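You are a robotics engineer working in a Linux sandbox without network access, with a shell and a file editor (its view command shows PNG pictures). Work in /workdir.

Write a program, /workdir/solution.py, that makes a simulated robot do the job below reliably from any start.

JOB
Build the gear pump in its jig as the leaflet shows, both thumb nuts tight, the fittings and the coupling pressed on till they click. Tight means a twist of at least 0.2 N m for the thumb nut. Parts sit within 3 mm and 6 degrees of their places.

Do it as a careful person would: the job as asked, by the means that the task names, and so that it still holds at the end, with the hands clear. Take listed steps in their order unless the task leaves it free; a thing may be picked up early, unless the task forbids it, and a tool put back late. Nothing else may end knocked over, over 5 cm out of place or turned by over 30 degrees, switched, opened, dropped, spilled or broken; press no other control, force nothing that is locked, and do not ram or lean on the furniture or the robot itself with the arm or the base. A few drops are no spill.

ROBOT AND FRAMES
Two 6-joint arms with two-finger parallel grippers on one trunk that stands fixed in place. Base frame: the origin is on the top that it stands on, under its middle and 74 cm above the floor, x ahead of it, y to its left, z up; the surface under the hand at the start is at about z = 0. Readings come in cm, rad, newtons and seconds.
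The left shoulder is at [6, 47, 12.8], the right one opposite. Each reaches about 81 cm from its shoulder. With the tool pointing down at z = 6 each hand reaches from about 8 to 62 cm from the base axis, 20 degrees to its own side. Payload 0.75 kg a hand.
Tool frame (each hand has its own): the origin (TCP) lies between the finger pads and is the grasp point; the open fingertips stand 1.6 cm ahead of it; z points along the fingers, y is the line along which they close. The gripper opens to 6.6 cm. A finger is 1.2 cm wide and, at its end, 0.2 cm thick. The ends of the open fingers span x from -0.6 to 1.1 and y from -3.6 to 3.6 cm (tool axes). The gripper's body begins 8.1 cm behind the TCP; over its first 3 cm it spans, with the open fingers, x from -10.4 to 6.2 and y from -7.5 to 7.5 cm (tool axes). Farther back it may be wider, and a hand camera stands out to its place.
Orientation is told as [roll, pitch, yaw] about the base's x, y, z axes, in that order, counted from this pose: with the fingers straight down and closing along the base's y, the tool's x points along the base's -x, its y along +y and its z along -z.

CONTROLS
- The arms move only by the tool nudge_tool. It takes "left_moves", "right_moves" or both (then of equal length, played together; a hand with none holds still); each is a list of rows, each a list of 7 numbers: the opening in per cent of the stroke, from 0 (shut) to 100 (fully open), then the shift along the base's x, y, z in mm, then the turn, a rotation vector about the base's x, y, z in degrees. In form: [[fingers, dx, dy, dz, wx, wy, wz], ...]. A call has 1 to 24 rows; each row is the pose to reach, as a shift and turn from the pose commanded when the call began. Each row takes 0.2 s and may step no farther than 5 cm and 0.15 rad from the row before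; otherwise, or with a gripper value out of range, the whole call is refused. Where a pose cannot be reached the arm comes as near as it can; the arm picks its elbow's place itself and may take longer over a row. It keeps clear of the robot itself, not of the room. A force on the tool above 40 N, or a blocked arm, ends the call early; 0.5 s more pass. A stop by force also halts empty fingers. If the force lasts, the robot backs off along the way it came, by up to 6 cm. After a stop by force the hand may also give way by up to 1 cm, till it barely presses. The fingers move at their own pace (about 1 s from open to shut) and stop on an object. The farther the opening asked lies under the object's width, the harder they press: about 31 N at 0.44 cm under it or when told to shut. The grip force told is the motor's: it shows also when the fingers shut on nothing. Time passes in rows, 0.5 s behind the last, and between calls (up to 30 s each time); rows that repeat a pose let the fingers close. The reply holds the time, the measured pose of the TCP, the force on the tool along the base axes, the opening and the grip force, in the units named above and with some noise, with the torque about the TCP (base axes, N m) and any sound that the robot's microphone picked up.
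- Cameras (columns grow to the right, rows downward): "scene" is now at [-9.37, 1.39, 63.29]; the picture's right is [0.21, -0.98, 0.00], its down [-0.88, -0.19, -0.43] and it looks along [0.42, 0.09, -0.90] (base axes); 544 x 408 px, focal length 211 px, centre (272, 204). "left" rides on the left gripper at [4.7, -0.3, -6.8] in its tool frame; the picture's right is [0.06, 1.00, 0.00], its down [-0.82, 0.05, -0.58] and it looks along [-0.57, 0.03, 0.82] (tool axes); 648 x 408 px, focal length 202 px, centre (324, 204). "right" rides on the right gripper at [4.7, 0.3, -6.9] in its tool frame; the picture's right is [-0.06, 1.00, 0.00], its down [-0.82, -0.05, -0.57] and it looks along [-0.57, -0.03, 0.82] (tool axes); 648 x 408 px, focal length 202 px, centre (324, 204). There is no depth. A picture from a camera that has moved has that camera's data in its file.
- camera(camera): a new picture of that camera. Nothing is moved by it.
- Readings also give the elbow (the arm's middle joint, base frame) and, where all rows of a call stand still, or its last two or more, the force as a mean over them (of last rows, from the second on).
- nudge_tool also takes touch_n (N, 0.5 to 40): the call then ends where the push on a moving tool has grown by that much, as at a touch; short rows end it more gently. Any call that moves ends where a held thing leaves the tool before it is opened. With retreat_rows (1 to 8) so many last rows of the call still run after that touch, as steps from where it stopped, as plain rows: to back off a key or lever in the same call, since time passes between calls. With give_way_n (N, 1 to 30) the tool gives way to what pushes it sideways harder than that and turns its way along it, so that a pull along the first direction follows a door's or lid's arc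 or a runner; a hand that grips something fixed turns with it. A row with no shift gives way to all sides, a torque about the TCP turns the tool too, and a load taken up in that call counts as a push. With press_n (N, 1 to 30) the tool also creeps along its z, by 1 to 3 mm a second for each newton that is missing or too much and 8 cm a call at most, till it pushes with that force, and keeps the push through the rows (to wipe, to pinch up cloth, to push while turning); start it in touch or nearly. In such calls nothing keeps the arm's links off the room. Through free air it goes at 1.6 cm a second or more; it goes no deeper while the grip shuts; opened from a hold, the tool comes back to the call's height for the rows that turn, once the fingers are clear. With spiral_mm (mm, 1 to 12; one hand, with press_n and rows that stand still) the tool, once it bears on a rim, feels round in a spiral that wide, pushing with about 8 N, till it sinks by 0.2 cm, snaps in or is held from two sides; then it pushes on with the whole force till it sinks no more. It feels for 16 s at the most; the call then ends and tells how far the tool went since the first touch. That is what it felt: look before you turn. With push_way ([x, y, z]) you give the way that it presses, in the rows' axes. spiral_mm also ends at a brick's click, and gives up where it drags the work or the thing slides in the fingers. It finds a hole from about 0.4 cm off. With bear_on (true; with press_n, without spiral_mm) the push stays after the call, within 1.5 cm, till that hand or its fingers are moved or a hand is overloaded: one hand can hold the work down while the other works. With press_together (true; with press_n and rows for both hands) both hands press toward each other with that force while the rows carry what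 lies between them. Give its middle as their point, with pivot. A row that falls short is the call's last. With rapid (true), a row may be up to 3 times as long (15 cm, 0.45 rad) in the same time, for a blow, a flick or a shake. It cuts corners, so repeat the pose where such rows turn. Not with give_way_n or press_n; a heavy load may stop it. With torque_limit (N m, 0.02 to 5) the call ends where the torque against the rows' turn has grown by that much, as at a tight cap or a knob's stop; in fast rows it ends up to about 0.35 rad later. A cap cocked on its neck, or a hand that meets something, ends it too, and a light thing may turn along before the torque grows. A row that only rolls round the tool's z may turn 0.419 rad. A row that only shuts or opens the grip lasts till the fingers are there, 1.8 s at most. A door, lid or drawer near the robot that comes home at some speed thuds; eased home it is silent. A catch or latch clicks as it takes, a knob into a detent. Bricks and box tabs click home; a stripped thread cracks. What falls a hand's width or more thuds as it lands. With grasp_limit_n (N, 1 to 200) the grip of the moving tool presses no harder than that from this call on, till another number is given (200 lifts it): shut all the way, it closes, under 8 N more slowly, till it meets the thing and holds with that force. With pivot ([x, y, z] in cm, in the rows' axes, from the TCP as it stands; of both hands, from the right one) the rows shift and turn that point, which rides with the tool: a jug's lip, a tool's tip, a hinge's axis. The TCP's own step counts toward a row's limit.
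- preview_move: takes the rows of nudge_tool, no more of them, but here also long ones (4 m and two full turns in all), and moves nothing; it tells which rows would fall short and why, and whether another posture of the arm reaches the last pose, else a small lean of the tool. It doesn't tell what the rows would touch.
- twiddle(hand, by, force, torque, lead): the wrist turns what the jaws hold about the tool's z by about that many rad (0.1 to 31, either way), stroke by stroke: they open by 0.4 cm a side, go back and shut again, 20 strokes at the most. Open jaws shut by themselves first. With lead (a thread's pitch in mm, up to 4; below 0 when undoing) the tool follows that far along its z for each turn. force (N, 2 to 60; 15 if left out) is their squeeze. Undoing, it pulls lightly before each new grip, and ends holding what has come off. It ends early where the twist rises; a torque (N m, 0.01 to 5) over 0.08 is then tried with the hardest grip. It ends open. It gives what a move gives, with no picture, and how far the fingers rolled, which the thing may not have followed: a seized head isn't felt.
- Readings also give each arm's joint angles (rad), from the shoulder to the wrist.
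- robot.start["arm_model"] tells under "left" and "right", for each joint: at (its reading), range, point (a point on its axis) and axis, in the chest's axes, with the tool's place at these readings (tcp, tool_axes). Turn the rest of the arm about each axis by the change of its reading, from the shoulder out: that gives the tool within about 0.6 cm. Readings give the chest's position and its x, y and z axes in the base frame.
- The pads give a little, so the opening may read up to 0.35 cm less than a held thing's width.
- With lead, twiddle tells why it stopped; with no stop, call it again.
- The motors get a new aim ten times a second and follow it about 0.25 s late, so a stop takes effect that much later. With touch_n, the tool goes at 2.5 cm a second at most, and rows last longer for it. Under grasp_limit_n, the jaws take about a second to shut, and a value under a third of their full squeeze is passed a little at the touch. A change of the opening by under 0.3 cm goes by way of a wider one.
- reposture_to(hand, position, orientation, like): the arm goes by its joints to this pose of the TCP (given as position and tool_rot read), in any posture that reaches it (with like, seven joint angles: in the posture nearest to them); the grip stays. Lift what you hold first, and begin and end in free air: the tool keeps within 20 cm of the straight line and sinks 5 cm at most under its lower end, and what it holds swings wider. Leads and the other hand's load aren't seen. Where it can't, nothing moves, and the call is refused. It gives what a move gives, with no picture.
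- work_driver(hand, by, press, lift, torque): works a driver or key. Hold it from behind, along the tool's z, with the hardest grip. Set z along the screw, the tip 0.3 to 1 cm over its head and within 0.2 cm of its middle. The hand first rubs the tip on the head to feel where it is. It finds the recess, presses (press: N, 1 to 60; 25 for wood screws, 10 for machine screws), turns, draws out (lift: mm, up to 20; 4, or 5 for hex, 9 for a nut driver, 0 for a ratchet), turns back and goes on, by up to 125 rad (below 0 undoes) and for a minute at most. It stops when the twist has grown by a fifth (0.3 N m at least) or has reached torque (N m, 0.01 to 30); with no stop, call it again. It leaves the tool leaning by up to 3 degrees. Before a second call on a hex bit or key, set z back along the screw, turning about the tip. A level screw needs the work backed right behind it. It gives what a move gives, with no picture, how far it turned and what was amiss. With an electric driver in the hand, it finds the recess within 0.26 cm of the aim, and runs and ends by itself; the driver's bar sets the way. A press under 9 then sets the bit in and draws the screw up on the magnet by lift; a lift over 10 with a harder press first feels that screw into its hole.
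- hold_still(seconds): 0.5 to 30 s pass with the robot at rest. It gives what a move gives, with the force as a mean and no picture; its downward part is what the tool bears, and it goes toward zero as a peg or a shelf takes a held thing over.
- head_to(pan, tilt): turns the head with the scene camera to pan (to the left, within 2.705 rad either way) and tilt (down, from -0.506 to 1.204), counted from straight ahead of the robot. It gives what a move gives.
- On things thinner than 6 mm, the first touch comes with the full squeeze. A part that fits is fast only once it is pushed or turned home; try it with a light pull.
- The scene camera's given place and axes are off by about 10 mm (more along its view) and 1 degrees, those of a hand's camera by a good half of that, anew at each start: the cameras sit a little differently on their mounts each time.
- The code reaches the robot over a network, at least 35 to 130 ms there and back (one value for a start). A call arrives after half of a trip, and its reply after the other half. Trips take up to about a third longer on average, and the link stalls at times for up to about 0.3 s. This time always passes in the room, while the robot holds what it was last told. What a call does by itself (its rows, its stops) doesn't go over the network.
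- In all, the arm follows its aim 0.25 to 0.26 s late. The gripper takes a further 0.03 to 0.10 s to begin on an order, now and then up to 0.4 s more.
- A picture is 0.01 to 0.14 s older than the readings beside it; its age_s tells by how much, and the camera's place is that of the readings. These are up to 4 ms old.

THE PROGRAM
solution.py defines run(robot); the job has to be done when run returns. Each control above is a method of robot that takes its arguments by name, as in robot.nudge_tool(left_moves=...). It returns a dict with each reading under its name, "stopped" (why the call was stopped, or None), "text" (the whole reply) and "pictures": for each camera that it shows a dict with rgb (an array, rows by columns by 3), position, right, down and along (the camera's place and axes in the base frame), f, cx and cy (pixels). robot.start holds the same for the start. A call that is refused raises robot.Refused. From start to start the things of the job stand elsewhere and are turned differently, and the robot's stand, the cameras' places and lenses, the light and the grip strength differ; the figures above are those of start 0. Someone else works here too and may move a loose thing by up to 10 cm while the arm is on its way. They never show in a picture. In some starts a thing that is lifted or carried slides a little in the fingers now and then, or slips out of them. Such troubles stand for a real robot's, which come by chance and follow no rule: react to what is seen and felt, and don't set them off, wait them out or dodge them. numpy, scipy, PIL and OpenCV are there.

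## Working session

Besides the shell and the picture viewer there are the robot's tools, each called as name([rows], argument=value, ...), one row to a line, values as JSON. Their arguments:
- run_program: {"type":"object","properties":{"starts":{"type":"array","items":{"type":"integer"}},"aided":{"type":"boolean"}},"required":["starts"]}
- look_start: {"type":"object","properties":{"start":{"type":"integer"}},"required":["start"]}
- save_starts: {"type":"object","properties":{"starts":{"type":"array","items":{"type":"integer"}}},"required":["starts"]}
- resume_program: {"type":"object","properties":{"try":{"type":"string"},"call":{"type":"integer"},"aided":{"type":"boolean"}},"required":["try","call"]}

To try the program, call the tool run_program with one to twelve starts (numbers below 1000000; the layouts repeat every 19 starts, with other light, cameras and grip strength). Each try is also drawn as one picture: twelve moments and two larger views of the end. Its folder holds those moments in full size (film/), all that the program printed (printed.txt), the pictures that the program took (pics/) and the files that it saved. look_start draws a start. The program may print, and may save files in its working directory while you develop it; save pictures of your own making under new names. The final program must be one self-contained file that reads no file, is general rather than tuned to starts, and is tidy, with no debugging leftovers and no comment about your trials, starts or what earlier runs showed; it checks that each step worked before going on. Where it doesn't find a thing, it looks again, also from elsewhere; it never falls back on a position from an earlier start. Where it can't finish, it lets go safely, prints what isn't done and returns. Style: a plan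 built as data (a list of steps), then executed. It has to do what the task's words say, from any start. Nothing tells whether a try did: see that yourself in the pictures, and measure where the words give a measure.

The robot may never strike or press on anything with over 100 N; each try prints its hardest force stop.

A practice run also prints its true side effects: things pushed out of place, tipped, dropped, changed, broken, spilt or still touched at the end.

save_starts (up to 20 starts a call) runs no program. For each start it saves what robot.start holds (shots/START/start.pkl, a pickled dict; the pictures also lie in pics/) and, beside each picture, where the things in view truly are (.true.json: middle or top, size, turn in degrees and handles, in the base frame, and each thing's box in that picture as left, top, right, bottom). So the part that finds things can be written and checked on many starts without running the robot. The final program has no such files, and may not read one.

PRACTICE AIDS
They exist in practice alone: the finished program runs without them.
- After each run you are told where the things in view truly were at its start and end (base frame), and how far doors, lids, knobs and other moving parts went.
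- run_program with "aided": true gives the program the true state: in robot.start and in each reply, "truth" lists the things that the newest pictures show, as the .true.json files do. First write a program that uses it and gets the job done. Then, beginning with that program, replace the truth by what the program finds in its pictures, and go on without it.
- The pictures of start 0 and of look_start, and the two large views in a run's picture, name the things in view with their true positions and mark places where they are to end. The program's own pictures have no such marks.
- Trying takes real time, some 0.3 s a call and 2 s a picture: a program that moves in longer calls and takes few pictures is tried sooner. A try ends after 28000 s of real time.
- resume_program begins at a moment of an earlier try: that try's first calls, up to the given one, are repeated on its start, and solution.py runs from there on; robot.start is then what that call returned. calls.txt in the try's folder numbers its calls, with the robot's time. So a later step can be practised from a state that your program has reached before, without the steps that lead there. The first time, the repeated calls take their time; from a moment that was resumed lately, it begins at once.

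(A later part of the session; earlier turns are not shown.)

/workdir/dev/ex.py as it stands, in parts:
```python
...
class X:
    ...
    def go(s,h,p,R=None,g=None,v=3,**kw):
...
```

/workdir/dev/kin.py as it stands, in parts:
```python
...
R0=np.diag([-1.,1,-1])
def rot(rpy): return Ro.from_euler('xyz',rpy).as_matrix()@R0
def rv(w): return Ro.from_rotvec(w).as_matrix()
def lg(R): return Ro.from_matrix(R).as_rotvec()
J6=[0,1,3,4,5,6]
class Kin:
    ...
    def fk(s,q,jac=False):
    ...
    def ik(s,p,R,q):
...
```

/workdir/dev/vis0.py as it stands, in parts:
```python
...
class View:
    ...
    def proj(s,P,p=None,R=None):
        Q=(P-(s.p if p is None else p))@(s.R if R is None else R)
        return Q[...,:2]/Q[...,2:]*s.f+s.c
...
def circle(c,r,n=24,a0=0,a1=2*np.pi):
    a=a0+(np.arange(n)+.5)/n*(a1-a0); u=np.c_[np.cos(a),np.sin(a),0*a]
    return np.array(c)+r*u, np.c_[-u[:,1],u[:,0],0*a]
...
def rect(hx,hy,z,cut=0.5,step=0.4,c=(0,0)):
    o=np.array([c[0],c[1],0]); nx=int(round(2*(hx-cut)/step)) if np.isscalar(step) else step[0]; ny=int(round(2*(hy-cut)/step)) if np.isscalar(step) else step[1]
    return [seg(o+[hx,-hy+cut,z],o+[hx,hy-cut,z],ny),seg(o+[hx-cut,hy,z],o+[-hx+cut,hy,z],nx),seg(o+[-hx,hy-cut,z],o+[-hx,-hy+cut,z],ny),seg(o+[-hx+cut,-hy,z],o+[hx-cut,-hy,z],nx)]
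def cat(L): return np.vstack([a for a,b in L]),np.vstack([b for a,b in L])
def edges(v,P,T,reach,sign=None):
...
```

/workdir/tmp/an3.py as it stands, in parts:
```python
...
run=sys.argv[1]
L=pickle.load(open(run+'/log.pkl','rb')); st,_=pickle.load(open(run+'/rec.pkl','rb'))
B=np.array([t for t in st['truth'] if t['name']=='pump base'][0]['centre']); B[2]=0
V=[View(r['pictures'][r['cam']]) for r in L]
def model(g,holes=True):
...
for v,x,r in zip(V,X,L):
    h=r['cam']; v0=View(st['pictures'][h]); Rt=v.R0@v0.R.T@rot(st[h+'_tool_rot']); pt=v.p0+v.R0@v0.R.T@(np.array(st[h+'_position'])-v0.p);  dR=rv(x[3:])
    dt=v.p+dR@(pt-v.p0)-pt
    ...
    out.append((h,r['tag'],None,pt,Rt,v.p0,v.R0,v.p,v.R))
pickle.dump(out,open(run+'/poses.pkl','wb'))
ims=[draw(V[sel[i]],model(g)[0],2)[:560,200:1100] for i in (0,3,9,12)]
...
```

```bash
cd /workdir; df -h . | tail -1; cat > tmp/an4.py <<'E'
import sys,pickle; sys.path.insert(0,'dev')
from vis0 import *
from kin import Kin,J6
from scipy.optimize import least_squares
np.set_printoptions(precision=2,suppress=True,linewidth=250)
for run in sys.argv[1:]:
    L=pickle.load(open(run+'/log.pkl','rb')); st,_=pickle.load(open(run+'/rec.pkl','rb'))
    L=[r for r in L if r['tag']=='view']
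    B=np.array([t for t in st['truth'] if t['name']=='pump base'][0]['centre']); B[2]=0
    def model(holes=True):
        zt,jx,jy,rh,yh,rd,xd,yd,hx,hy=3.09,5,11,0.58,1.52,0.477,1.6,3.9,2.7,6.7
        A=rect(hx,hy,zt,step=(11,30)); J=rect(jx,jy,0.8,step=(15,35))
        H=[circle([0,s*yh,zt],rh,16) for s in(1,-1)]+[circle([xd,s*yd,zt],rd,14) for s in(1,-1)]
        P,T=cat(A+J+(H if holes else []))
        return P+B,T,np.r_[np.ones(82),-np.ones(100),-np.ones(60 if holes else 0)]
    def pose(v,x): return v.p0+x[:3], rv(x[3:])@v.R0
    def signs(v,P,T,sg):
        uv=v.proj(P); t=v.proj(P+T*0.01)-uv; t/=np.linalg.norm(t,axis=1)[:,None]; n=np.c_[-t[:,1],t[:,0]]
        inward=np.c_[-T[:,1],T[:,0],0*T[:,0]]; k=np.sign(((v.proj(P+inward*0.01)-uv)*n).sum(1)); return uv,n,sg*k
    def meas(v,reach,holes=True):
        P,T,sg=model(holes); uv,n,k=signs(v,P,T,sg)
        u,n,ok,b=edges(v,P,T,reach,k)
        # far jig edges only
        out=-np.c_[-T[:,1],T[:,0],0*T[:,0]]; front=((v.p-P)*out).sum(1)>0; ok[82:182]&=~front[82:182]
        return u,n,ok,b
    out=[]
    for r in L:
        h=r['cam']; v=View(r['pictures'][h]); P,T,sg=model(False); uv,n,k=signs(v,P,T,sg)
        g=cv2.GaussianBlur(v.img.mean(2),(0,0),2); gx=cv2.Sobel(g,cv2.CV_32F,1,0)/8; gy=cv2.Sobel(g,cv2.CV_32F,0,1)/8
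        d=np.mgrid[-40:41:2,-40:41:2].reshape(2,-1).T; U=(uv[None]+d[:,None]).astype(np.float32)
        S=np.clip((cv2.remap(gx,U[...,0],U[...,1],1)*n[:,0]+cv2.remap(gy,U[...,0],U[...,1],1)*n[:,1])*k,0,15).sum(1)
        d=d[S.argmax()]; x=np.r_[0,0,0,v.R@np.array([d[1],-d[0],0])/v.f]
        for reach in (8,6,4,3,2,2):
            v.p,v.R=pose(v,x); u,n,ok,b=meas(v,reach,reach<4); P=model(reach<4)[0]
            R=least_squares(lambda x: np.r_[((v.proj(P,*pose(v,x))-u)*n).sum(1)[ok],x[:3]/3,x[3:]/0.15],x,loss='cauchy',f_scale=reach/7); x=R.x
        v.p,v.R=pose(v,x); e=R.fun[:-6]
        v0=View(st['pictures'][h]); Rt=v.R0@v0.R.T@rot(st[h+'_tool_rot']); pt=v.p0+v.R0@v0.R.T@(np.array(st[h+'_position'])-v0.p)
        q=Kin(st,h).ik(pt,Rt,np.array(r['q'])[J6])
        if (np.abs(e)<0.4).sum()>70 and np.median(np.abs(e))<0.2: out.append((h,q,pt,Rt,v.p0,v.R0,v.p,v.R,R.jac.T@R.jac,x))
    print(run,len(out),len(L))
    pickle.dump((st,out),open(run+'/poses.pkl','wb'))
E
python3 tmp/an4.py runs/007_start*
cat > tmp/an5.py <<'E'
import sys,pickle; sys.path.insert(0,'dev')
from kin import *
np.set_printoptions(precision=2,suppress=True,linewidth=250)
def sk(a): return np.array([[0,-a[2],a[1]],[a[2],0,-a[0]],[-a[1],a[0],0]])
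def design(K,q,pc,Rt):
    p,R,J=K.fk(q,True); J=J.copy(); J[:3]+=np.cross(J[3:].T,pc-p).T
    D={}
    D['joint']=J; D['mount']=np.block([[Rt,0*Rt],[0*Rt,Rt]])
    D['base']=np.block([[np.eye(3),-sk(pc-K.pt[1])],[0*Rt,np.eye(3)]])
    g=K.fk(q,True)[2][2]
    D['sag']=J[:,1:]*(g[1:]/50); D['gain']=J*q; 
    D['sin']=np.hstack([J*np.sin(q),J*np.cos(q)])
    c=np.array([25,0,10]); d=(p-c)/20
    D['lin']=np.hstack([np.eye(6)*k for k in d[:2]])
    return D
for run in sys.argv[1:]:
    st,out=pickle.load(open(run+'/poses.pkl','rb'))
    for h in('right','left'):
        K=Kin(st,h); O=[o for o in out if o[0]==h]
        X=np.array([o[9] for o in O])
        print(run,h,len(O),'raw rms',np.sqrt((X**2).mean(0))*[10,10,10,57,57,57])
        for keys in (['base','mount'],['joint','mount'],['joint','mount','base'],['joint','mount','sag'],['joint','mount','base','sag'],['joint','mount','base','gain'],['joint','mount','base','sag','gain'],['joint','mount','base','sag','sin']):
            A=[np.hstack([design(K,o[1],o[4],o[3])[k] for k in keys]) for o in O]
            W=[np.linalg.cholesky(np.linalg.inv(np.linalg.inv(o[8])*0.3**2+np.diag([.02]*3+[.001]*3)**2)).T for o in O]
            AA=np.vstack([w@a for w,a in zip(W,A)]); b=np.concatenate([w@x for w,x in zip(W,X)])
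            n=AA.shape[1]; pr=np.concatenate([{'joint':[.05]*6,'mount':[.5]*3+[.02]*3,'base':[1]*3+[.02]*3,'sag':[.05]*5,'gain':[.03]*6,'sin':[.03]*12}[k] for k in keys])
            th=np.linalg.lstsq(np.vstack([AA,np.diag(1/pr)]),np.r_[b,np.zeros(n)],rcond=None)[0]
            E=X-np.array([a@th for a in A])
            print('   ','+'.join(keys).ljust(30),np.sqrt((E**2).mean(0))*[10,10,10,57,57,57],'chi %.2f'%np.sqrt(((AA@th-b)**2).mean()), th*100 if keys==['joint','mount','base','sag'] else '')
E
python3 tmp/an5.py runs/007_start13 runs/007_start5
```

```text
/dev/vda        252G  1.9G   80G   3% /
runs/007_start1 35 44
runs/007_start13 43 44
runs/007_start14 32 44
runs/007_start5 38 44
runs/007_start13 right 22 raw rms [2.95 4.35 9.84 0.61 1.89 1.51]
    base+mount                     [1.71 2.24 3.18 0.38 0.35 0.33] chi 5.35 
    joint+mount                    [1.1  1.8  2.25 0.25 0.36 0.18] chi 2.49 
    joint+mount+base               [0.94 1.62 2.5  0.25 0.39 0.17] chi 2.24 
    joint+mount+sag                [1.04 1.81 2.29 0.24 0.33 0.16] chi 2.29 
    joint+mount+base+sag           [0.86 1.63 2.46 0.25 0.35 0.16] chi 2.15 [ -1.27   0.29  -1.67   4.18   2.09  -4.04 -60.56   7.67 103.    -0.1    0.99  -0.74  -0.79 -29.37  -6.97  -0.43  -0.72  -0.2    0.03  -0.49  -3.37  -2.14  -0.02]
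    joint+mount+base+gain          [0.8  1.11 2.02 0.22 0.34 0.11] chi 1.78 
    joint+mount+base+sag+gain      [0.88 1.05 1.93 0.2  0.34 0.11] chi 1.72 
    joint+mount+base+sag+sin       [0.86 1.01 1.89 0.2  0.32 0.11] chi 1.67 
runs/007_start13 left 21 raw rms [2.47 4.97 9.25 1.15 1.64 1.99]
    base+mount                     [1.96 1.52 3.21 0.41 0.31 0.43] chi 5.75 
    joint+mount                    [0.88 0.87 1.96 0.17 0.32 0.24] chi 1.93 
    joint+mount+base               [0.78 0.8  2.06 0.17 0.32 0.24] chi 1.79 
    joint+mount+sag                [0.91 0.86 1.87 0.17 0.32 0.24] chi 1.86 
    joint+mount+base+sag           [0.78 0.82 1.95 0.17 0.31 0.23] chi 1.77 [ -0.65  -0.37  -0.98   2.99   1.22  -4.32  18.92 -28.42 -83.55   0.26  -0.01   0.89  18.32  18.48   0.1    0.28  -0.26   0.1    0.11  -1.64  -0.8    1.57  -0.01]
    joint+mount+base+gain          [0.74 0.73 1.91 0.16 0.3  0.22] chi 1.64 
    joint+mount+base+sag+gain      [0.75 0.77 1.84 0.15 0.3  0.22] chi 1.62 
    joint+mount+base+sag+sin       [0.75 0.72 1.78 0.14 0.31 0.21] chi 1.54 
runs/007_start5 right 16 raw rms [ 5.05  7.6  10.88  1.17  1.32  0.44]
    base+mount                     [2.11 4.74 4.37 0.8  0.53 0.33] chi 7.02 
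    joint+mount                    [1.81 4.85 4.36 0.55 0.58 0.3 ] chi 4.47 
    joint+mount+base               [2.08 4.45 4.1  0.5  0.57 0.37] chi 4.16 
    joint+mount+sag                [1.76 4.87 4.26 0.58 0.6  0.36] chi 4.41 
    joint+mount+base+sag           [2.21 4.37 4.09 0.5  0.58 0.45] chi 4.01 [  -0.46    0.      1.03    2.7     1.66   -1.64   58.66  -14.02 -217.68    0.05   -0.49   -0.13   29.25   19.92 -102.12    1.3    -1.89   -0.07   -1.71    1.46   -3.71    0.11    0.12]
    joint+mount+base+gain          [2.05 4.15 3.11 0.47 0.57 0.37] chi 3.83 
    joint+mount+base+sag+gain      [2.13 4.07 3.03 0.47 0.57 0.37] chi 3.77 
    joint+mount+base+sag+sin       [1.96 3.95 2.88 0.47 0.52 0.4 ] chi 3.55 
runs/007_start5 left 22 raw rms [2.17 8.81 7.43 1.83 1.53 1.73]
    base+mount                     [2.76 5.43 2.99 0.38 0.56 0.26] chi 8.42 
    joint+mount                    [1.64 6.44 2.82 0.55 0.62 0.14] chi 8.31 
    joint+mount+base               [2.5  4.99 3.82 0.42 0.71 0.22] chi 7.01 
    joint+mount+sag                [1.93 6.21 2.84 0.52 0.64 0.17] chi 8.12 
    joint+mount+base+sag           [2.38 4.57 3.76 0.44 0.64 0.2 ] chi 6.59 [  -1.98   -0.14  -10.13    3.04    1.57   -0.07  -14.35   63.89  -15.38   -0.6    -2.32   -0.46 -159.64  128.17   88.6     6.96    4.      0.32    4.49   -8.84    6.65    5.89    0.04]
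    joint+mount+base+gain          [2.14 4.73 3.64 0.48 0.65 0.2 ] chi 6.43 
    joint+mount+base+sag+gain      [2.22 4.35 4.13 0.44 0.63 0.21] chi 6.29 
    joint+mount+base+sag+sin       [2.49 3.82 4.11 0.4  0.59 0.23] chi 5.87 
```

```bash
cd /workdir; cat > tmp/an5b.py <<'E'
exec(open('tmp/an5.py').read().split('for run in')[0])
PR={'joint':[.05]*6,'mount':[.5]*3+[.02]*3,'base':[1]*3+[.02]*3,'sag':[.05]*5,'gain':[.03]*6,'sin':[.03]*12}
sets=(['joint','mount'],['joint','mount','base'],['joint','mount','sag'],['joint','mount','gain'],['joint','mount','base','sag'],['joint','mount','base','gain'],['joint','mount','base','sag','gain'],['joint','mount','base','sag','sin'])
print(['+'.join(k[0] for k in s) for s in sets])
for run in sys.argv[1:]:
    st,out=pickle.load(open(run+'/poses.pkl','rb'))
    for h in('right','left'):
        K=Kin(st,h); O=[o for o in out if o[0]==h]; X=np.array([o[9] for o in O]); line=[]
        W=[np.linalg.cholesky(np.linalg.inv(np.linalg.inv(o[8])*0.3**2+np.diag([.02]*3+[.001]*3)**2)).T for o in O]
        for keys in sets:
            A=[np.hstack([design(K,o[1],o[4],o[3])[k] for k in keys]) for o in O]; pr=np.concatenate([PR[k] for k in keys]); wt=np.ones(len(O))
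            for it in range(15):
                AA=np.vstack([c*w@a for c,w,a in zip(wt,W,A)]); b=np.concatenate([c*w@x for c,w,x in zip(wt,W,X)])
                th=np.linalg.lstsq(np.vstack([AA,np.diag(1/pr)]),np.r_[b,np.zeros(len(pr))],rcond=None)[0]
                chi=np.array([np.sqrt(((w@(x-a@th))**2).mean()) for w,x,a in zip(W,X,A)]); wt=1/np.sqrt(1+(chi/1.5)**2)**2
            line.append(np.median(chi))
            if keys==sets[6]: T=th; E=X-np.array([a@th for a in A])
        print(run[-8:],h,len(O),np.array(line),'med err',np.median(np.abs(E),0)*[10,10,10,57,57,57])
        print('     j',T[:6]*1000,'m',T[6:9]*10,T[9:12]*1000,'b',T[12:15]*10,T[15:18]*1000,'\n       sag',T[18:23]*1000,'gain',T[23:]*1000)
E
python3 tmp/an5b.py runs/007_start*
```

```text
['j+m', 'j+m+b', 'j+m+s', 'j+m+g', 'j+m+b+s', 'j+m+b+g', 'j+m+b+s+g', 'j+m+b+s+s']
7_start1 right 16 [1.56 0.95 1.48 1.49 0.89 0.8  0.7  0.7 ] med err [0.3  0.38 0.46 0.05 0.11 0.05]
     j [ 17.16   4.37  -2.58 -46.48   1.21   4.58] m [1.89 0.11 1.08] [1.54 3.26 0.75] b [-5.1   1.23 -1.57] [-7.71 -4.34  2.74] 
       sag [-7.11  1.77  8.07 38.46  0.01] gain [ -5.08  -9.15  -5.23  -1.58 -11.24  -0.11]
7_start1 left 19 [1.55 1.49 1.45 1.31 1.5  1.52 1.36 1.19] med err [0.7  0.57 2.   0.2  0.29 0.16]
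     j [ -2.13  15.67  41.48  32.23  12.42 -32.36] m [ 5.26  3.3  -4.46] [-7.87 -8.88  2.42] b [ 0.71 -1.15  1.4 ] [-5.28 -4.21  0.34] 
       sag [21.11 -9.91 -5.06 23.92 -0.03] gain [ -7.98  -7.85 -20.03  -5.82 -18.31  -1.89]
_start13 right 22 [2.63 2.05 2.23 1.76 1.87 1.68 1.46 1.39] med err [0.61 0.43 1.23 0.09 0.2  0.09]
     j [ -1.09  -3.78  26.97  39.25  50.94 -40.9 ] m [-4.83  1.19  6.9 ] [-0.83  8.18 -7.7 ] b [ 0.53 -1.61 -4.62] [-2.1  -5.81 -0.17] 
       sag [-12.9   23.74 -20.2   28.5    0.  ] gain [-11.18 -22.77 -15.12  -0.96 -23.02  -4.44]
_start13 left 21 [1.93 1.9  1.94 1.75 1.82 1.74 1.68 1.44] med err [0.57 0.27 0.46 0.07 0.13 0.12]
     j [ -2.86   0.62  -4.49  30.67  15.06 -46.11] m [ 2.43 -2.59 -8.83] [2.24 1.14 9.19] b [ 0.67  1.99 -0.18] [ 1.47 -2.62  0.46] 
       sag [  1.28 -15.65   2.23  23.59  -0.02] gain [-6.19 -4.32 -4.15 -4.39 -3.2  -2.42]
_start14 right 17 [2.9  1.99 2.85 2.24 1.75 1.78 1.75 1.5 ] med err [1.16 1.08 2.72 0.42 0.39 0.12]
     j [-18.3  -13.46  27.67  70.39  43.45 -76.78] m [ 2.41 -5.84 -6.52] [ 4.72 -1.49 -7.82] b [ 8.71 -1.   -2.37] [12.81  5.73 -2.93] 
       sag [-0.08 -7.64 11.37 32.16  0.01] gain [  1.2   -4.43 -10.24  -5.1   -9.29  -0.15]
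_start14 left 15 [2.37 2.29 2.38 2.03 2.29 2.01 1.99 1.91] med err [0.95 0.69 4.2  0.5  0.66 0.14]
     j [  6.67  -3.03   8.14  10.11  -2.3  -19.57] m [ 0.08 -5.35 -2.13] [ 0.11 -2.41  7.22] b [2.48 0.65 3.15] [10.62  4.49 -1.07] 
       sag [ 8.69 -8.08  3.67 -5.56  0.01] gain [-10.68  -2.46  -3.88  -3.97  -0.39  -0.78]
7_start5 right 16 [2.12 2.04 2.09 1.93 2.19 1.77 1.82 1.6 ] med err [0.5  1.82 1.58 0.43 0.5  0.16]
     j [ -1.82  18.3   15.38  28.78   5.71 -17.55] m [  6.26  -0.26 -15.74] [ 1.52 -8.68 -2.36] b [ 0.73 -2.1   3.71] [ -0.15 -11.75  -0.29] 
       sag [  2.1  -16.93  19.77  26.4    0.02] gain [ -6.3  -10.54  -9.94  -8.91  -9.32  -1.81]
7_start5 left 22 [1.89 1.66 1.76 1.49 1.61 1.22 1.25 1.19] med err [0.44 0.35 1.43 0.21 0.23 0.08]
     j [ 2.98  8.26 19.7  31.55  6.03 11.67] m [ 4.9   2.11 -6.52] [ 3.95  3.29 -3.71] b [-2.73  2.67  2.49] [-5.55  2.22 -0.48] 
       sag [ 0.68  5.67 -6.71  5.01 -0.02] gain [-11.45 -12.75 -12.88  -3.26 -15.78  -2.26]
```

```bash
cd /workdir; python3 - <<'E'
import cv2,numpy as np,pickle
L=pickle.load(open('runs/007_start14/log.pkl','rb'))
F=[r for r in L if r['tag']=='finger']
a=[r['pictures'][r['cam']]['rgb'][:,:,::-1] for r in F]
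a=[cv2.resize((255*(i[20:330,190:460]/255.)**0.6).astype(np.uint8),None,fx=1.7,fy=1.7,interpolation=cv2.INTER_CUBIC) for i in a]
G=[r for r in L if r['tag']=='grip' and r['cam']=='left']
print([r['read']['left_gripper_width'] for r in G])
b=[cv2.resize((255*(r['pictures'][r['cam']]['rgb'][110:300,234:414,::-1]/255.)**0.6).astype(np.uint8),None,fx=2.55,fy=2.55,interpolation=cv2.INTER_CUBIC) for r in G[:4]]
cv2.imwrite('tmp/a.png',np.vstack([np.hstack(a),np.hstack(b)]))
E
```

```text
[0.0, 0.97, 2.64, 4.61, 6.59]
```

View /workdir/tmp/a.png

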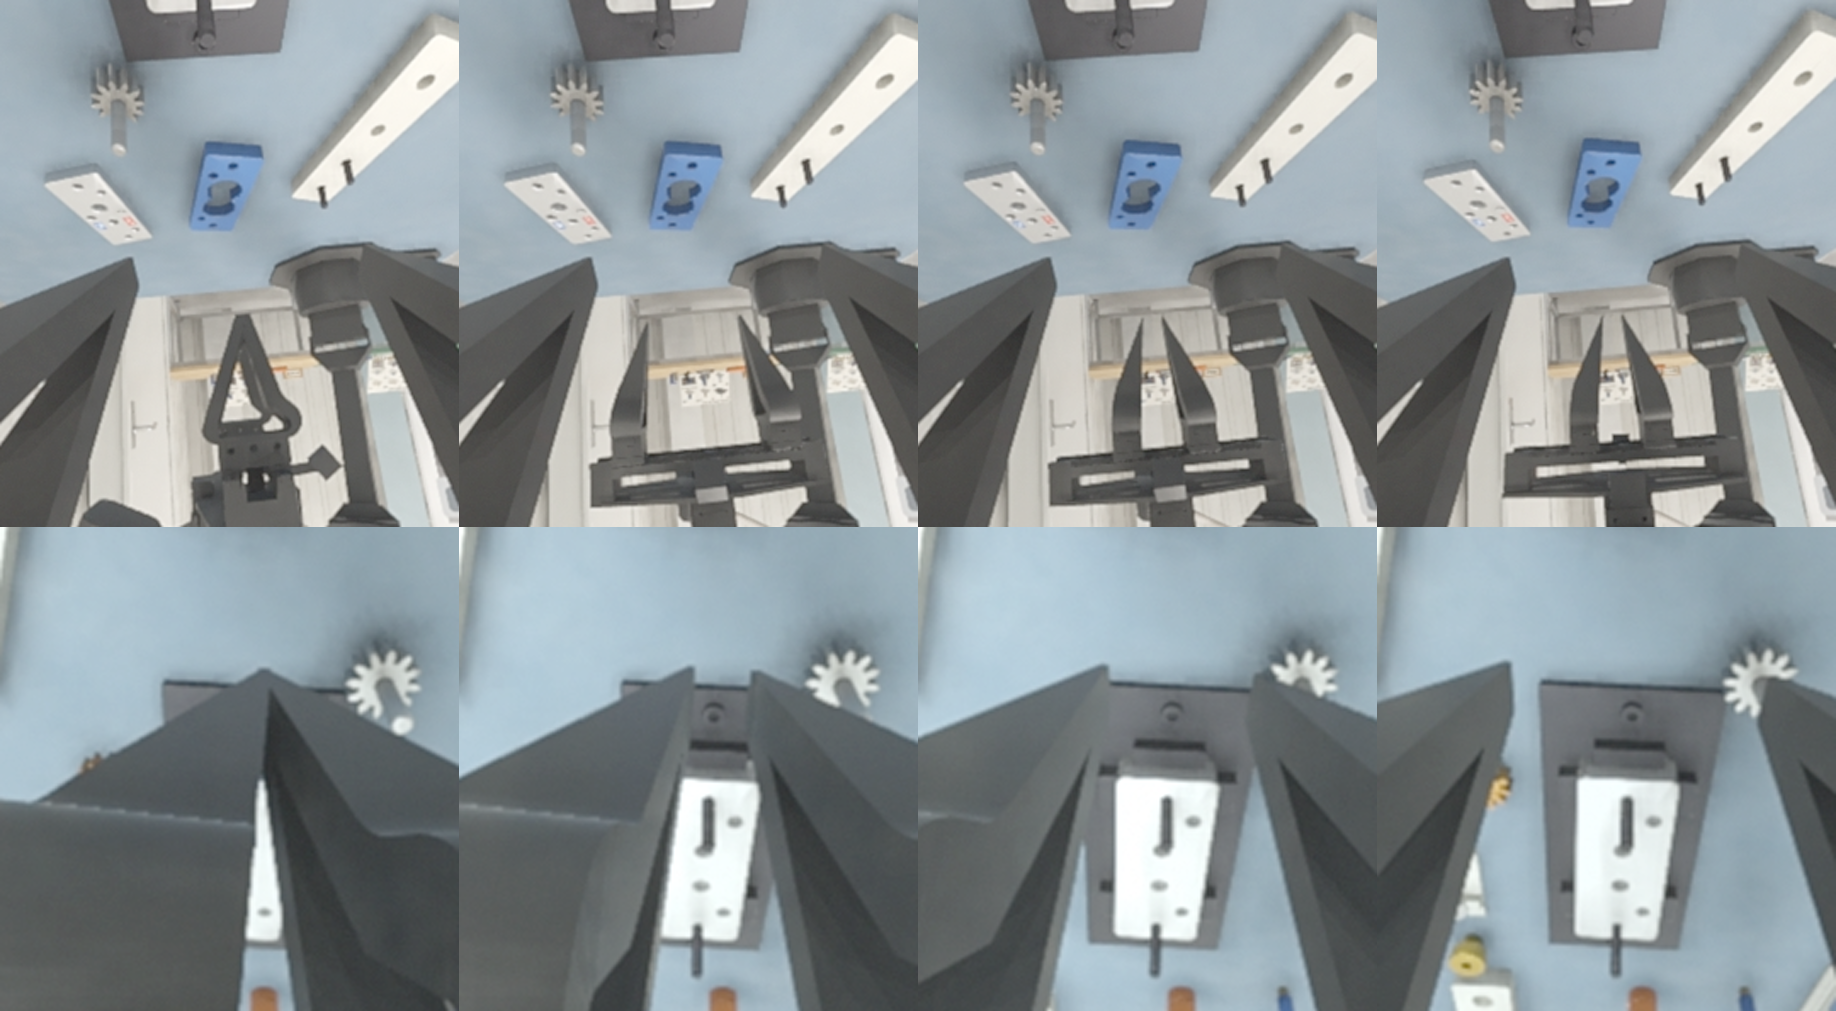

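```bash
cd /workdir; cat > tmp/an6.py <<'E'
import sys,pickle; sys.path.insert(0,'dev')
from vis0 import *
from kin import Kin,J6
np.set_printoptions(precision=2,suppress=True,linewidth=250)
GAM=float(sys.argv[1])
def model(g):
    zt,jx,jy,rh,yh,rd,xd,yd,hx,hy=g
    A=rect(hx,hy,zt,step=(11,30)); J=rect(jx,jy,0.8,step=(15,35))
    H=[circle([0,s*yh,zt],rh,16) for s in(1,-1)]+[circle([xd,s*yd,zt],rd,14) for s in(1,-1)]
    P,T=cat(A+J+H); return P,T,np.r_[np.ones(82),-np.ones(160)]
g0=np.array([3.09,5,11,0.58,1.52,0.477,1.6,3.9,2.7,6.7])
names=dict(j=slice(0,6),m=slice(6,12),b=slice(12,18),sag=slice(18,22),gain=slice(22,28),f=slice(28,29),c=slice(29,31),k=slice(31,32),bias=slice(32,35),g=slice(35,44))
PR=np.r_[[.05]*6,[.5]*3,[.02]*3,[1]*3,[.02]*3,[.05]*4,[.03]*6,.02,2,2,.02,[.5]*3,[.1]*9]
for run in sys.argv[2:]:
    L=[r for r in pickle.load(open(run+'/log.pkl','rb')) if r['tag']=='view']; st,out=pickle.load(open(run+'/poses.pkl','rb'))
    B=np.array([t for t in st['truth'] if t['name']=='pump base'][0]['centre']); B[2]=0
    for h in('right','left'):
        K=Kin(st,h); D=[]
        for o in out:
            if o[0]!=h: continue
            r=[r for r in L if np.allclose(r['pictures'][r['cam']]['position'],o[4])][0]; v=View(r['pictures'][h]); v.p,v.R=o[6],o[7]
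            v.img=cv2.GaussianBlur((255*(v.rgb/255.)**GAM).astype(np.float32),(0,0),0.7)
            P,T,sg=model(g0); P=P+B; uv=v.proj(P); t=v.proj(P+T*0.01)-uv; n=np.c_[-t[:,1],t[:,0]]
            inw=np.c_[-T[:,1],T[:,0],0*T[:,0]]; k=np.sign(((v.proj(P+inw*0.01)-uv)*n).sum(1))*sg
            u,n,ok,b=edges(v,P,T,2,k); front=((v.p-P)*inw).sum(1)<0; ok[82:182]&=~front[82:182]
            D.append((o,v,u,n*k[:,None],ok,K.fk(o[1],True)[2][2]/50,K.fk(o[1])))
        def res(th):
            R=[]; P=model(g0+np.r_[th[35:44],0])[0]+B; bias=np.r_[[th[32]]*82,[th[33]]*100,[th[34]]*60]
            for o,v,u,n,ok,gz,(p0,R0_) in D:
                dq=th[:6]+th[22:28]*o[1]; dq[1:5]+=th[18:22]*gz[1:5]
                p,Rt=K.fk(o[1]+dq); Rb=rv(th[15:18]); p=K.pt[1]+Rb@(p-K.pt[1])+th[12:15]; Rt=Rb@Rt
                pc=p+Rt@(R0_.T@(o[4]-p0)+th[6:9]); Rc=Rt@rv(th[9:12])@R0_.T@o[5]
                Q=(P-pc)@Rc; x=Q[:,:2]/Q[:,2:]; x=x*(1+th[31]*(x**2).sum(1,keepdims=True))
                R.append((((x*v.f*(1+th[28])+v.c+th[29:31]-u)*n).sum(1)+bias)[ok])
            return np.concatenate(R)
        th=np.zeros(44)
        for it in range(3):
            r0=res(th); J=np.array([(res(th+np.eye(44)[i]*1e-5)-r0)/1e-5 for i in range(44)]).T
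            def solve(keys):
                idx=np.concatenate([np.arange(44)[names[k]] for k in keys]); w=np.ones(len(r0)); y=J@th-r0; A=J[:,idx]
                for _ in range(12):
                    x=np.linalg.solve((A.T*w)@A/0.3**2+np.diag(1/PR[idx]**2),(A.T*w)@y/0.3**2); e=A@x-y; w=1/(1+(e/0.3)**2)
                t=np.zeros(44); t[idx]=x; return t,np.median(np.abs(e))
            if it<2: th,_=solve(['j','m','b','bias'])
        line=[]
        for ks in ([],['bias'],['bias','b'],['bias','b','g'],['bias','b','g','f'],['bias','b','g','f','c','k'],['bias','b','g','f','sag'],['bias','b','g','f','gain']):
            t,e=solve(['j','m']+ks); line.append(e)
        t,e=solve(['j','m','b','g','bias','f','c','k','sag'])
        print(run[-7:],h[0],np.round(line,3).tolist(),'f',t[28]*100,'c',t[29:31],'k',np.round(t[31],4),'bias',t[32:35],'\n     g',np.round(g0[:9]+t[35:44],3).tolist(),'m',t[6:9]*10,'b',t[12:15]*10,t[15:18]*1000,'sag',t[18:22]*1000)
E
python3 tmp/an6.py 1 runs/007_start13 runs/007_start5;python3 tmp/an6.py 2.2 runs/007_start13 runs/007_start5
```

```text
start13 r [0.361, 0.333, 0.291, 0.286, 0.291, 0.299, 0.268, 0.226] f -1.6085468797050237 c [-0.22 -2.43] k 0.0038 bias [-0.27 -0.14 -0.17] 
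     g [3.036, 5.012, 11.034, 0.581, 1.518, 0.482, 1.588, 3.899, 2.692] m [-8.12  1.07 17.04] b [ 1.25 -4.37  4.29] [ 14.34 -12.09  -1.6 ] sag [ -2.75  -0.56 -62.35 -57.13]
start13 l [0.331, 0.316, 0.285, 0.274, 0.271, 0.269, 0.261, 0.226] f -0.034743823162917326 c [0.82 0.46] k -0.0018 bias [-0.06 -0.18 -0.38] 
     g [3.09, 5.036, 11.043, 0.612, 1.519, 0.508, 1.601, 3.898, 2.714] m [  1.25  -2.69 -12.41] b [ 1.84  1.04 -4.32] [-7.36 -6.45  1.13] sag [-7.91 12.38 12.45 10.71]
_start5 r [0.337, 0.279, 0.179, 0.177, 0.17, 0.166, 0.167, 0.16] f 1.535598136891072 c [-0.54  0.97] k -0.0017 bias [-0.39 -0.58 -0.16] 
     g [2.982, 5.054, 11.059, 0.567, 1.52, 0.467, 1.597, 3.906, 2.694] m [ 10.37  -0.84 -20.23] b [ 1.08 -2.89  0.31] [ -2.23 -17.4   -0.93] sag [ 1.66 -3.68  4.96 14.43]
_start5 l [0.293, 0.237, 0.197, 0.193, 0.191, 0.178, 0.182, 0.165] f -0.22756204917009953 c [ 1.92 -0.53] k -0.0007 bias [-0.3  -0.12 -0.24] 
     g [3.06, 5.017, 11.033, 0.575, 1.526, 0.471, 1.609, 3.908, 2.696] m [ 6.25  1.79 -3.82] b [ 0.02 -0.38  4.81] [19.11 15.65  1.44] sag [-11.65  25.17 -19.97 -45.9 ]
start13 r [0.329, 0.326, 0.29, 0.28, 0.286, 0.291, 0.258, 0.216] f -1.5196100329930022 c [-0.23 -2.51] k 0.0042 bias [-0.16 -0.03 -0.2 ] 
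     g [3.031, 5.005, 11.034, 0.597, 1.518, 0.497, 1.589, 3.899, 2.687] m [-7.91  1.07 17.05] b [ 1.35 -4.45  4.54] [ 15.28 -11.45  -1.58] sag [ -2.63  -0.47 -63.54 -58.79]
start13 l [0.316, 0.316, 0.276, 0.269, 0.263, 0.26, 0.25, 0.219] f -0.06167669369704968 c [0.87 0.37] k -0.0021 bias [-0.01 -0.13 -0.36] 
     g [3.092, 5.035, 11.052, 0.617, 1.519, 0.514, 1.602, 3.9, 2.707] m [  1.26  -2.59 -12.26] b [ 1.82  1.03 -4.17] [-6.8  -6.46  1.12] sag [-7.89 12.29 12.4  10.85]
_start5 r [0.279, 0.265, 0.168, 0.167, 0.156, 0.155, 0.153, 0.149] f 1.4987229044814045 c [-0.37  0.64] k -0.0018 bias [-0.19 -0.29 -0.21] 
     g [2.999, 5.046, 11.053, 0.592, 1.521, 0.491, 1.597, 3.907, 2.69] m [ 10.43  -0.84 -19.95] b [ 1.   -2.98  1.24] [ -2.18 -15.66  -0.99] sag [ 2.85 -4.57  4.03 13.61]
_start5 l [0.25, 0.235, 0.196, 0.192, 0.192, 0.177, 0.179, 0.162] f -0.13294486073584585 c [ 2.  -0.4] k -0.0 bias [-0.14 -0.06 -0.18] 
     g [3.059, 5.018, 11.035, 0.591, 1.524, 0.485, 1.608, 3.909, 2.691] m [ 6.16  1.84 -4.01] b [ 0.03 -0.2   4.78] [16.71 15.18  1.42] sag [-12.71  26.88 -21.36 -50.3 ]
```

```bash
cd /workdir; cat > tmp/an7.py <<'E'
exec(open('tmp/an6.py').read().split('names=')[0])
for run in sys.argv[2:]:
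    L=[r for r in pickle.load(open(run+'/log.pkl','rb')) if r['tag']=='view']; st,out=pickle.load(open(run+'/poses.pkl','rb'))
    B=np.array([t for t in st['truth'] if t['name']=='pump base'][0]['centre']); B[2]=0
    for h in('right','left'):
        D=[]
        for o in out:
            if o[0]!=h: continue
            r=[r for r in L if np.allclose(r['pictures'][r['cam']]['position'],o[4])][0]; v=View(r['pictures'][h]); v.p,v.R=o[6],o[7]
            v.img=cv2.GaussianBlur((255*(v.rgb/255.)**GAM).astype(np.float32),(0,0),0.7)
            P,T,sg=model(g0); P=P+B; uv=v.proj(P); t=v.proj(P+T*0.01)-uv; n=np.c_[-t[:,1],t[:,0]]
            inw=np.c_[-T[:,1],T[:,0],0*T[:,0]]; k=np.sign(((v.proj(P+inw*0.01)-uv)*n).sum(1))*sg
            u,n,ok,b=edges(v,P,T,2,k); front=((v.p-P)*inw).sum(1)<0; ok[82:182]&=~front[82:182]
            D.append((v,u,n*k[:,None],ok))
        def res(d,th):
            v,u,n,ok=d; P=model(g0+np.r_[th[13:22],0])[0]+B; bias=np.r_[[th[10]]*82,[th[11]]*100,[th[12]]*60]
            Q=(P-v.p-th[:3])@(rv(th[3:6])@v.R); x=Q[:,:2]/Q[:,2:]; x=x*(1+th[9]*(x**2).sum(1,keepdims=True))
            return (((x*v.f*(1+th[6])+v.c+th[7:9]-u)*n).sum(1)+bias)[ok]
        A=[];y=[]
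        for i,d in enumerate(D):
            r0=res(d,np.zeros(22)); J=np.array([(res(d,np.eye(22)[j]*1e-5)-r0)/1e-5 for j in range(22)]).T
            a=np.zeros((len(r0),16+6*len(D))); a[:,:16]=J[:,6:]; a[:,16+6*i:22+6*i]=J[:,:6]; A.append(a); y.append(-r0)
        A=np.vstack(A);y=np.concatenate(y); w=np.ones(len(y))
        for _ in range(12):
            x=np.linalg.solve((A.T*w)@A+np.eye(A.shape[1])*1e-3,(A.T*w)@y); e=A@x-y; w=1/(1+(e/0.25)**2)
        print(run[-7:],h[0],'f',D[0][0].f,'res %.3f df%% %.2f'%(np.median(np.abs(e)),x[0]*100),'c',x[1:3],'k %.4f'%x[3],'bias',x[4:7],'g',np.round(g0[:9]+x[7:16],3).tolist())
E
python3 tmp/an7.py 1 runs/007_start*;python3 tmp/an7.py 2.2 runs/007_start*
```

```text
_start1 r f 202.2 res 0.092 df% 1.00 c [0.67 0.49] k 0.0052 bias [-0.25 -0.66 -0.37] g [2.982, 5.047, 11.016, 0.603, 1.517, 0.5, 1.591, 3.892, 2.695]
_start1 l f 202.2 res 0.106 df% 2.55 c [-0.09  1.23] k 0.0092 bias [-0.06 -0.58 -0.43] g [2.973, 4.997, 10.916, 0.588, 1.513, 0.489, 1.61, 3.88, 2.717]
start13 r f 202.2 res 0.082 df% -1.08 c [ 0.1  -0.72] k -0.0016 bias [-0.47  0.15 -0.18] g [3.056, 4.995, 11.027, 0.585, 1.527, 0.485, 1.596, 3.92, 2.672]
start13 l f 202.2 res 0.085 df% -0.46 c [-0.   -0.65] k 0.0004 bias [-0.18 -0.21 -0.36] g [3.022, 5.025, 11.023, 0.608, 1.523, 0.505, 1.599, 3.906, 2.699]
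start14 r f 202.2 res 0.102 df% 1.08 c [-0.63  0.55] k -0.0072 bias [-0.27 -0.31 -0.1 ] g [3.028, 5.018, 11.0, 0.55, 1.514, 0.448, 1.588, 3.892, 2.694]
start14 l f 202.2 res 0.091 df% 0.96 c [-0.11  1.03] k -0.0033 bias [-0.34 -0.32 -0.37] g [3.041, 5.013, 11.025, 0.583, 1.52, 0.477, 1.598, 3.898, 2.702]
_start5 r f 202.2 res 0.104 df% 2.64 c [-0.86  3.87] k -0.0021 bias [-0.34 -0.21 -0.13] g [3.008, 4.98, 10.966, 0.56, 1.515, 0.456, 1.589, 3.898, 2.682]
_start5 l f 202.2 res 0.077 df% 1.16 c [-0.71  2.6 ] k 0.0018 bias [-0.18 -0.08 -0.27] g [3.067, 5.01, 10.99, 0.58, 1.519, 0.477, 1.605, 3.897, 2.715]
_start1 r f 202.2 res 0.091 df% 0.40 c [ 0.52 -0.04] k 0.0034 bias [-0.26 -0.12 -0.43] g [3.016, 5.017, 11.024, 0.629, 1.524, 0.526, 1.598, 3.907, 2.678]
_start1 l f 202.2 res 0.105 df% 2.42 c [0.36 1.77] k 0.0058 bias [-0.02 -0.36 -0.39] g [2.98, 4.988, 10.943, 0.603, 1.518, 0.504, 1.611, 3.891, 2.702]
start13 r f 202.2 res 0.078 df% -0.85 c [ 0.25 -0.89] k -0.0007 bias [-0.38  0.22 -0.19] g [3.046, 4.99, 11.032, 0.598, 1.527, 0.497, 1.598, 3.923, 2.668]
start13 l f 202.2 res 0.086 df% -0.29 c [ 0.1  -0.64] k 0.0005 bias [-0.11 -0.16 -0.32] g [3.026, 5.023, 11.03, 0.612, 1.524, 0.51, 1.6, 3.908, 2.695]
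start14 r f 202.2 res 0.093 df% 0.61 c [-0.66  0.43] k -0.0068 bias [-0.22  0.14 -0.11] g [3.063, 5.003, 11.015, 0.574, 1.522, 0.471, 1.596, 3.908, 2.68]
start14 l f 202.2 res 0.080 df% 0.75 c [0.15 1.64] k -0.0037 bias [-0.15 -0.08 -0.31] g [3.055, 5.014, 11.033, 0.603, 1.52, 0.497, 1.601, 3.905, 2.696]
_start5 r f 202.2 res 0.098 df% 2.08 c [-0.4   3.44] k -0.0014 bias [-0.35  0.28 -0.2 ] g [3.052, 4.973, 10.995, 0.593, 1.526, 0.491, 1.599, 3.92, 2.664]
_start5 l f 202.2 res 0.079 df% 1.12 c [-0.72  2.2 ] k 0.0023 bias [-0.06 -0.06 -0.21] g [3.059, 5.018, 11.008, 0.594, 1.521, 0.491, 1.605, 3.902, 2.706]
```

```bash
cd /workdir; rm runs/007_start{1,14}/log.pkl; cat > solution.py <<'E'
import sys; sys.path.insert(0,'/workdir/dev')
from ex import *
from kin import Kin,J6,lg
np.set_printoptions(precision=1,suppress=True,linewidth=250)
def run(robot):
    x=X(robot); h='right'; K=Kin(robot.start,h)
    x.go('left',[25,35,25]); r=x.go(h,[28,-8,13],rot([0,0,0]))
    q0=K.ik(*x.cmd[h],np.array(r[h+'_joint angles'])[J6]); cur=[q0]
    def play(Q):
        p0,R0_=K.fk(cur[0]); rows=[]
        for q in Q:
            p,R=K.fk(q); rows.append([100.]+[float(a) for a in np.r_[(p-p0)*10,np.degrees(lg(R@R0_.T))]])
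        r=robot.nudge_tool(right_moves=rows); cur[0]=Q[-1]
        return K.ik(np.array(r[h+'_position']),rot(r[h+'_tool_rot']),Q[-1]),np.array(r[h+'_joint angles'])[J6],np.array(r[h+'_position'])
    F=np.array([3.5,22,7,4.5,5,5.5])*1e-3
    play([q0-3*F]); play([q0]); out=[]
    for k in range(30): out.append(play([q0+k*0.001])[1])
    print('all joints up by 1 mrad'); print(((np.array(out)-out[0])*1000).T.astype(int))
    q1=cur[0]; out=[]
    for k in range(30): out.append(play([q1-k*0.001*np.array([1,2,1,1,1,1])])[1])
    print('down'); print(((np.array(out)-out[0])*1000).T.astype(int))
    rng=np.random.default_rng(0)
    for amp,n,rep in ((1.6,8,1),(2.5,12,1),(1.6,6,2),(1.0,8,1)):
        E=[];P=[]
        for t in range(14):
            qt=q0+rng.normal(size=6)*0.01
            Q=[qt+F*amp*(1-k/n)*(-1)**k for k in range(n) for _ in range(rep)]+[qt]
            a,b,p=play(Q); E.append(a-qt); P.append(p-K.fk(qt)[0])
        print('dither',amp,n,rep,'mean',np.mean(E,0)*1000,'sd',np.std(E,0)*1000,'pos sd mm',np.std(P,0)*10)
    for lead in (2,4):
        E=[];P=[]
        for t in range(14):
            qt=q0+rng.normal(size=6)*0.01
            Q=[qt-F*2-0.01]*2+[qt-(F*2+0.01)*(1-k/lead) for k in range(1,lead+1)]+[qt]
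            a,b,p=play(Q); E.append(a-qt); P.append(p-K.fk(qt)[0])
        print('oneway',lead,'mean',np.mean(E,0)*1000,'sd',np.std(E,0)*1000,'pos sd mm',np.std(P,0)*10)
    for t in range(6):
        r=robot.hold_still(seconds=1); print(r['t'],r[h+'_position'],r[h+'_joint angles'])
E
```

```text
(no output)
```

run_program(starts=[7,26])

```text
start 7: the program crashed; ended at 88 s after 79 calls; force stops 0; side effects: none; picture: runs/008_start7/film.png
truly, at the start (base frame, cm): idler axle middle [33.4, 6.9, 1.9], turned -158.0 degrees; drive gear middle [17.9, 29.4, 3.1], turned -101.0 degrees; idler gear middle [1.0, 9.5, 0.7], turned -3.0 degrees; gear housing middle [25.6, 20.6, 0.8], turned -96.0 degrees; pump cover middle [36.4, 16.8, 0.6], turned -120.0 degrees; flanged bush middle [38.2, 1.3, 1.0], turned 98.0 degrees; small washer middle [11.4, -12.6, 1.4], turned -61.0 degrees; small washer middle [13.9, -17.1, 1.4], turned -61.0 degrees; inlet fitting middle [38.2, -24.4, 1.6], turned -168.0 degrees; outlet fitting middle [31.6, -21.4, 1.6], turned 81.0 degrees; thumb nut middle [19.2, -39.2, 1.2], turned -169.0 degrees; thumb nut middle [39.0, -13.3, 1.2], turned 30.0 degrees; drive coupling middle [21.9, -21.8, 1.5], turned -61.0 degrees; pump base middle [26.5, -6.0, 3.8], turned -90.0 degrees; pump leaflet middle [54.5, -5.9, 13.3], turned -87.0 degrees; shaft block middle [14.2, 11.3, 0.9], turned -85.0 degrees
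truly, at the end (base frame, cm): idler axle middle [33.4, 6.9, 1.9], turned -158.0 degrees; drive gear middle [17.9, 29.4, 3.1], turned -101.0 degrees; idler gear middle [1.0, 9.5, 0.7], turned -3.0 degrees; gear housing middle [25.6, 20.6, 0.8], turned -96.0 degrees; pump cover middle [36.4, 16.8, 0.6], turned -120.0 degrees; flanged bush middle [38.2, 1.3, 1.0], turned 98.0 degrees; small washer middle [11.4, -12.6, 1.4], turned -61.0 degrees; small washer middle [13.9, -17.1, 1.4], turned -61.0 degrees; inlet fitting middle [38.2, -24.4, 1.6], turned -168.0 degrees; outlet fitting middle [31.6, -21.4, 1.6], turned 81.0 degrees; thumb nut middle [19.2, -39.2, 1.2], turned -169.0 degrees; thumb nut middle [39.0, -13.3, 1.2], turned 30.0 degrees; drive coupling middle [21.9, -21.8, 1.5], turned -61.0 degrees; pump base middle [26.5, -6.0, 3.8], turned -90.0 degrees; ribbed rest middle [12.7, -14.9, 0.6], turned -61.0 degrees; shaft block middle [14.2, 11.3, 0.9], turned -85.0 degrees
all joints up by 1 mrad
[[ 0  0  0  2  2  2  2  4  6  7  7  9 11 13 13 16 18 18 18 18 20 21 21 21 21 23 25 27 27 30]
 [ 0  2  2  2  5  5  5  7  9  9  9 12 12 12 12 14 14 17 17 17 17 19 24 24 24 24 24 27 27 27]
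 [ 0  0  2  3  3  3  9  9  9  9 10 12 12 14 14 14 16 16 16 17 21 21 21 21 23 23 26 26 26 28]
 [ 0  0  0  0  6  6  6  6  6  6  8  8  8  8  8  8  8 15 15 15 15 15 22 22 22 24 24 22 22 22]
 [ 0  1  3  3  8  8  8 14 14 14 12 14 14 14 19 19 19 22 22 22 24 24 30 30 30 30 28 34 34 32]
 [ 0  0  0  2  2  2  2  4  4  6  6  7  9  9 11 13 14 14 14 14 14 16 20 20 20 20 21 23 23 25]]
down
[[  0   0   0   0   0  -2  -2  -4  -6  -6  -6  -8 -10 -10 -10 -14 -14 -14 -16 -16 -18 -20 -20 -20 -20 -24 -24 -24 -26 -26]
 [  0   0   2   2   2   2   2   2   2   2   2   2   2   2   2   2   0   0  -1  -3  -3  -6  -8  -8 -10 -15 -15 -15 -15 -22]
 [  0   0   0   0  -2  -2  -2  -4  -6  -6  -6  -6  -6  -6  -6 -10 -10 -12 -14 -14 -14 -16 -16 -18 -22 -22 -22 -24 -28 -28]
 [  0   0   0   0   0   0   0  -4   0  -2  -2  -2  -2  -7  -7  -7 -12 -12 -12 -12 -12 -12 -12 -18 -18 -19 -19 -23 -23 -23]
 [  0   0   2   2   3   3   2   2  -2  -4  -4  -4  -4 -10 -10 -10 -10 -10 -17 -17 -15 -18 -18 -18 -15 -22 -22 -20 -20 -24]
 [  0   0   0   0   0  -2  -4  -4  -9  -9  -9  -9 -11 -11 -11 -12 -14 -14 -14 -14 -18 -18 -18 -18 -18 -19 -19 -21 -21 -21]]
dither 1.6 8 1 mean [ 2.   2.8  7.6 -3.4 -1.9  1.8] sd [0.9 5.5 3.3 1.3 1.5 1.3] pos sd mm [0.5 0.9 2.3]
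Traceback (most recent call last):
  File "solution.py", line 28, in run
    a,b,p=play(Q); E.append(a-qt); P.append(p-K.fk(qt)[0])
          ~~~~^^^
  File "solution.py", line 13, in play
    r=robot.nudge_tool(right_moves=rows); cur[0]=Q[-1]
Refused: row 2 steps farther than a row can; nothing moved

start 26: the program crashed; ended at 85 s after 79 calls; force stops 0; side effects: none; picture: runs/008_start26/film.png
truly, at the start (base frame, cm): idler axle middle [33.4, 6.9, 1.9], turned -158.0 degrees; drive gear middle [17.9, 29.4, 3.1], turned -101.0 degrees; idler gear middle [1.0, 9.5, 0.7], turned -3.0 degrees; gear housing middle [25.6, 20.6, 0.8], turned -96.0 degrees; pump cover middle [36.4, 16.8, 0.6], turned -120.0 degrees; flanged bush middle [38.2, 1.3, 1.0], turned 98.0 degrees; small washer middle [11.4, -12.6, 1.4], turned -61.0 degrees; small washer middle [13.9, -17.1, 1.4], turned -61.0 degrees; inlet fitting middle [38.2, -24.4, 1.6], turned -168.0 degrees; outlet fitting middle [31.6, -21.4, 1.6], turned 81.0 degrees; thumb nut middle [19.2, -39.2, 1.2], turned -169.0 degrees; thumb nut middle [39.0, -13.3, 1.2], turned 30.0 degrees; drive coupling middle [21.9, -21.8, 1.5], turned -61.0 degrees; pump base middle [26.5, -6.0, 3.8], turned -90.0 degrees; pump leaflet middle [54.5, -5.9, 13.3], turned -87.0 degrees; shaft block middle [14.1, 11.3, 0.9], turned -85.0 degrees
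truly, at the end (base frame, cm): idler axle middle [33.4, 6.9, 1.9], turned -158.0 degrees; drive gear middle [17.9, 29.4, 3.1], turned -101.0 degrees; idler gear middle [1.0, 9.5, 0.7], turned -3.0 degrees; gear housing middle [25.6, 20.6, 0.8], turned -96.0 degrees; pump cover middle [36.4, 16.8, 0.6], turned -120.0 degrees; flanged bush middle [38.2, 1.3, 1.0], turned 98.0 degrees; small washer middle [11.4, -12.6, 1.4], turned -61.0 degrees; small washer middle [13.9, -17.1, 1.4], turned -61.0 degrees; inlet fitting middle [38.2, -24.4, 1.6], turned -168.0 degrees; outlet fitting middle [31.6, -21.4, 1.6], turned 81.0 degrees; thumb nut middle [19.2, -39.2, 1.2], turned -169.0 degrees; thumb nut middle [39.0, -13.3, 1.2], turned 30.0 degrees; drive coupling middle [21.9, -21.8, 1.5], turned -61.0 degrees; pump base middle [26.5, -6.0, 3.8], turned -90.0 degrees; ribbed rest middle [12.7, -14.9, 0.6], turned -61.0 degrees; shaft block middle [14.1, 11.3, 0.9], turned -85.0 degrees
all joints up by 1 mrad
[[ 0  0  0  0  0  0  2  6  6  8 10 12 12 12 12 14 16 16 18 20 20 20 22 24 24 24 24 26 28 28]
 [ 0  2  2  2  2  2  5  5  5  5  7  7 12 12 14 14 14 14 14 14 16 18 18 18 18 25 25 25 26 26]
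 [ 0  0  1  3  5  5  5  5 10 10 10 10 12 12 12 12 14 17 17 19 19 21 21 24 24 24 24 26 28 28]
 [ 0  0  0  1  5  5  5  5  5  6  6  6 13 13 13 13 13 13 13 13 19 19 19 19 19 26 26 26 26 26]
 [ 0  0  0  0  0  0  0  0  0  4  4  4 10 10 10 10 10 10 12 12 18 18 18 18 18 23 23 23 25 25]
 [ 0  0  0  0  0  0  4  6  6  6  7  9 11  9  9 11 13 14 14 16 16 16 16 18 18 20 20 18 28 30]]
down
[[  0   0   0   0   0  -2  -2  -2  -4  -6  -8  -8  -8  -8 -10 -14 -14 -14 -14 -16 -18 -18 -18 -20 -20 -22 -24 -24 -24 -26]
 [  0   0   0   0   0   0   0   0   0   0   0   0   0   0  -2  -2  -2  -2  -2  -2  -3  -5 -10 -12 -14 -16 -16 -16 -24 -24]
 [  0   0   0   0   0   0   0   0  -2  -2  -2  -2  -2  -6  -6  -6  -6  -6  -8 -10 -14 -14 -16 -16 -16 -20 -20 -20 -22 -24]
 [  0   0   0   0   0   1  -1  -1  -1  -1  -1  -6  -9 -11 -11  -6  -9  -9  -9  -9 -18 -16 -16 -16 -18 -18 -18 -20 -23 -23]
 [  0   0   2  -2   2   2   0   0  -4  -4  -4  -6  -6 -10 -10 -10 -10 -10 -11 -11 -13 -17 -18 -18 -20 -20 -20 -20 -25 -25]
 [  0   0   0   0   0  -2  -2  -2  -2  -4 -16 -16 -16 -10 -12 -16 -16 -16 -16 -18 -18 -18 -20 -20 -22 -24 -24 -24 -24 -24]]
dither 1.6 8 1 mean [ 2.  -0.8  9.8 -2.  -2.5  3.4] sd [1.  5.3 2.  1.9 1.9 1.2] pos sd mm [0.6 0.7 2.3]
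Traceback (most recent call last):
  File "solution.py", line 28, in run
    a,b,p=play(Q); E.append(a-qt); P.append(p-K.fk(qt)[0])
          ~~~~^^^
  File "solution.py", line 13, in play
    r=robot.nudge_tool(right_moves=rows); cur[0]=Q[-1]
Refused: row 2 steps farther than a row can; nothing moved
```

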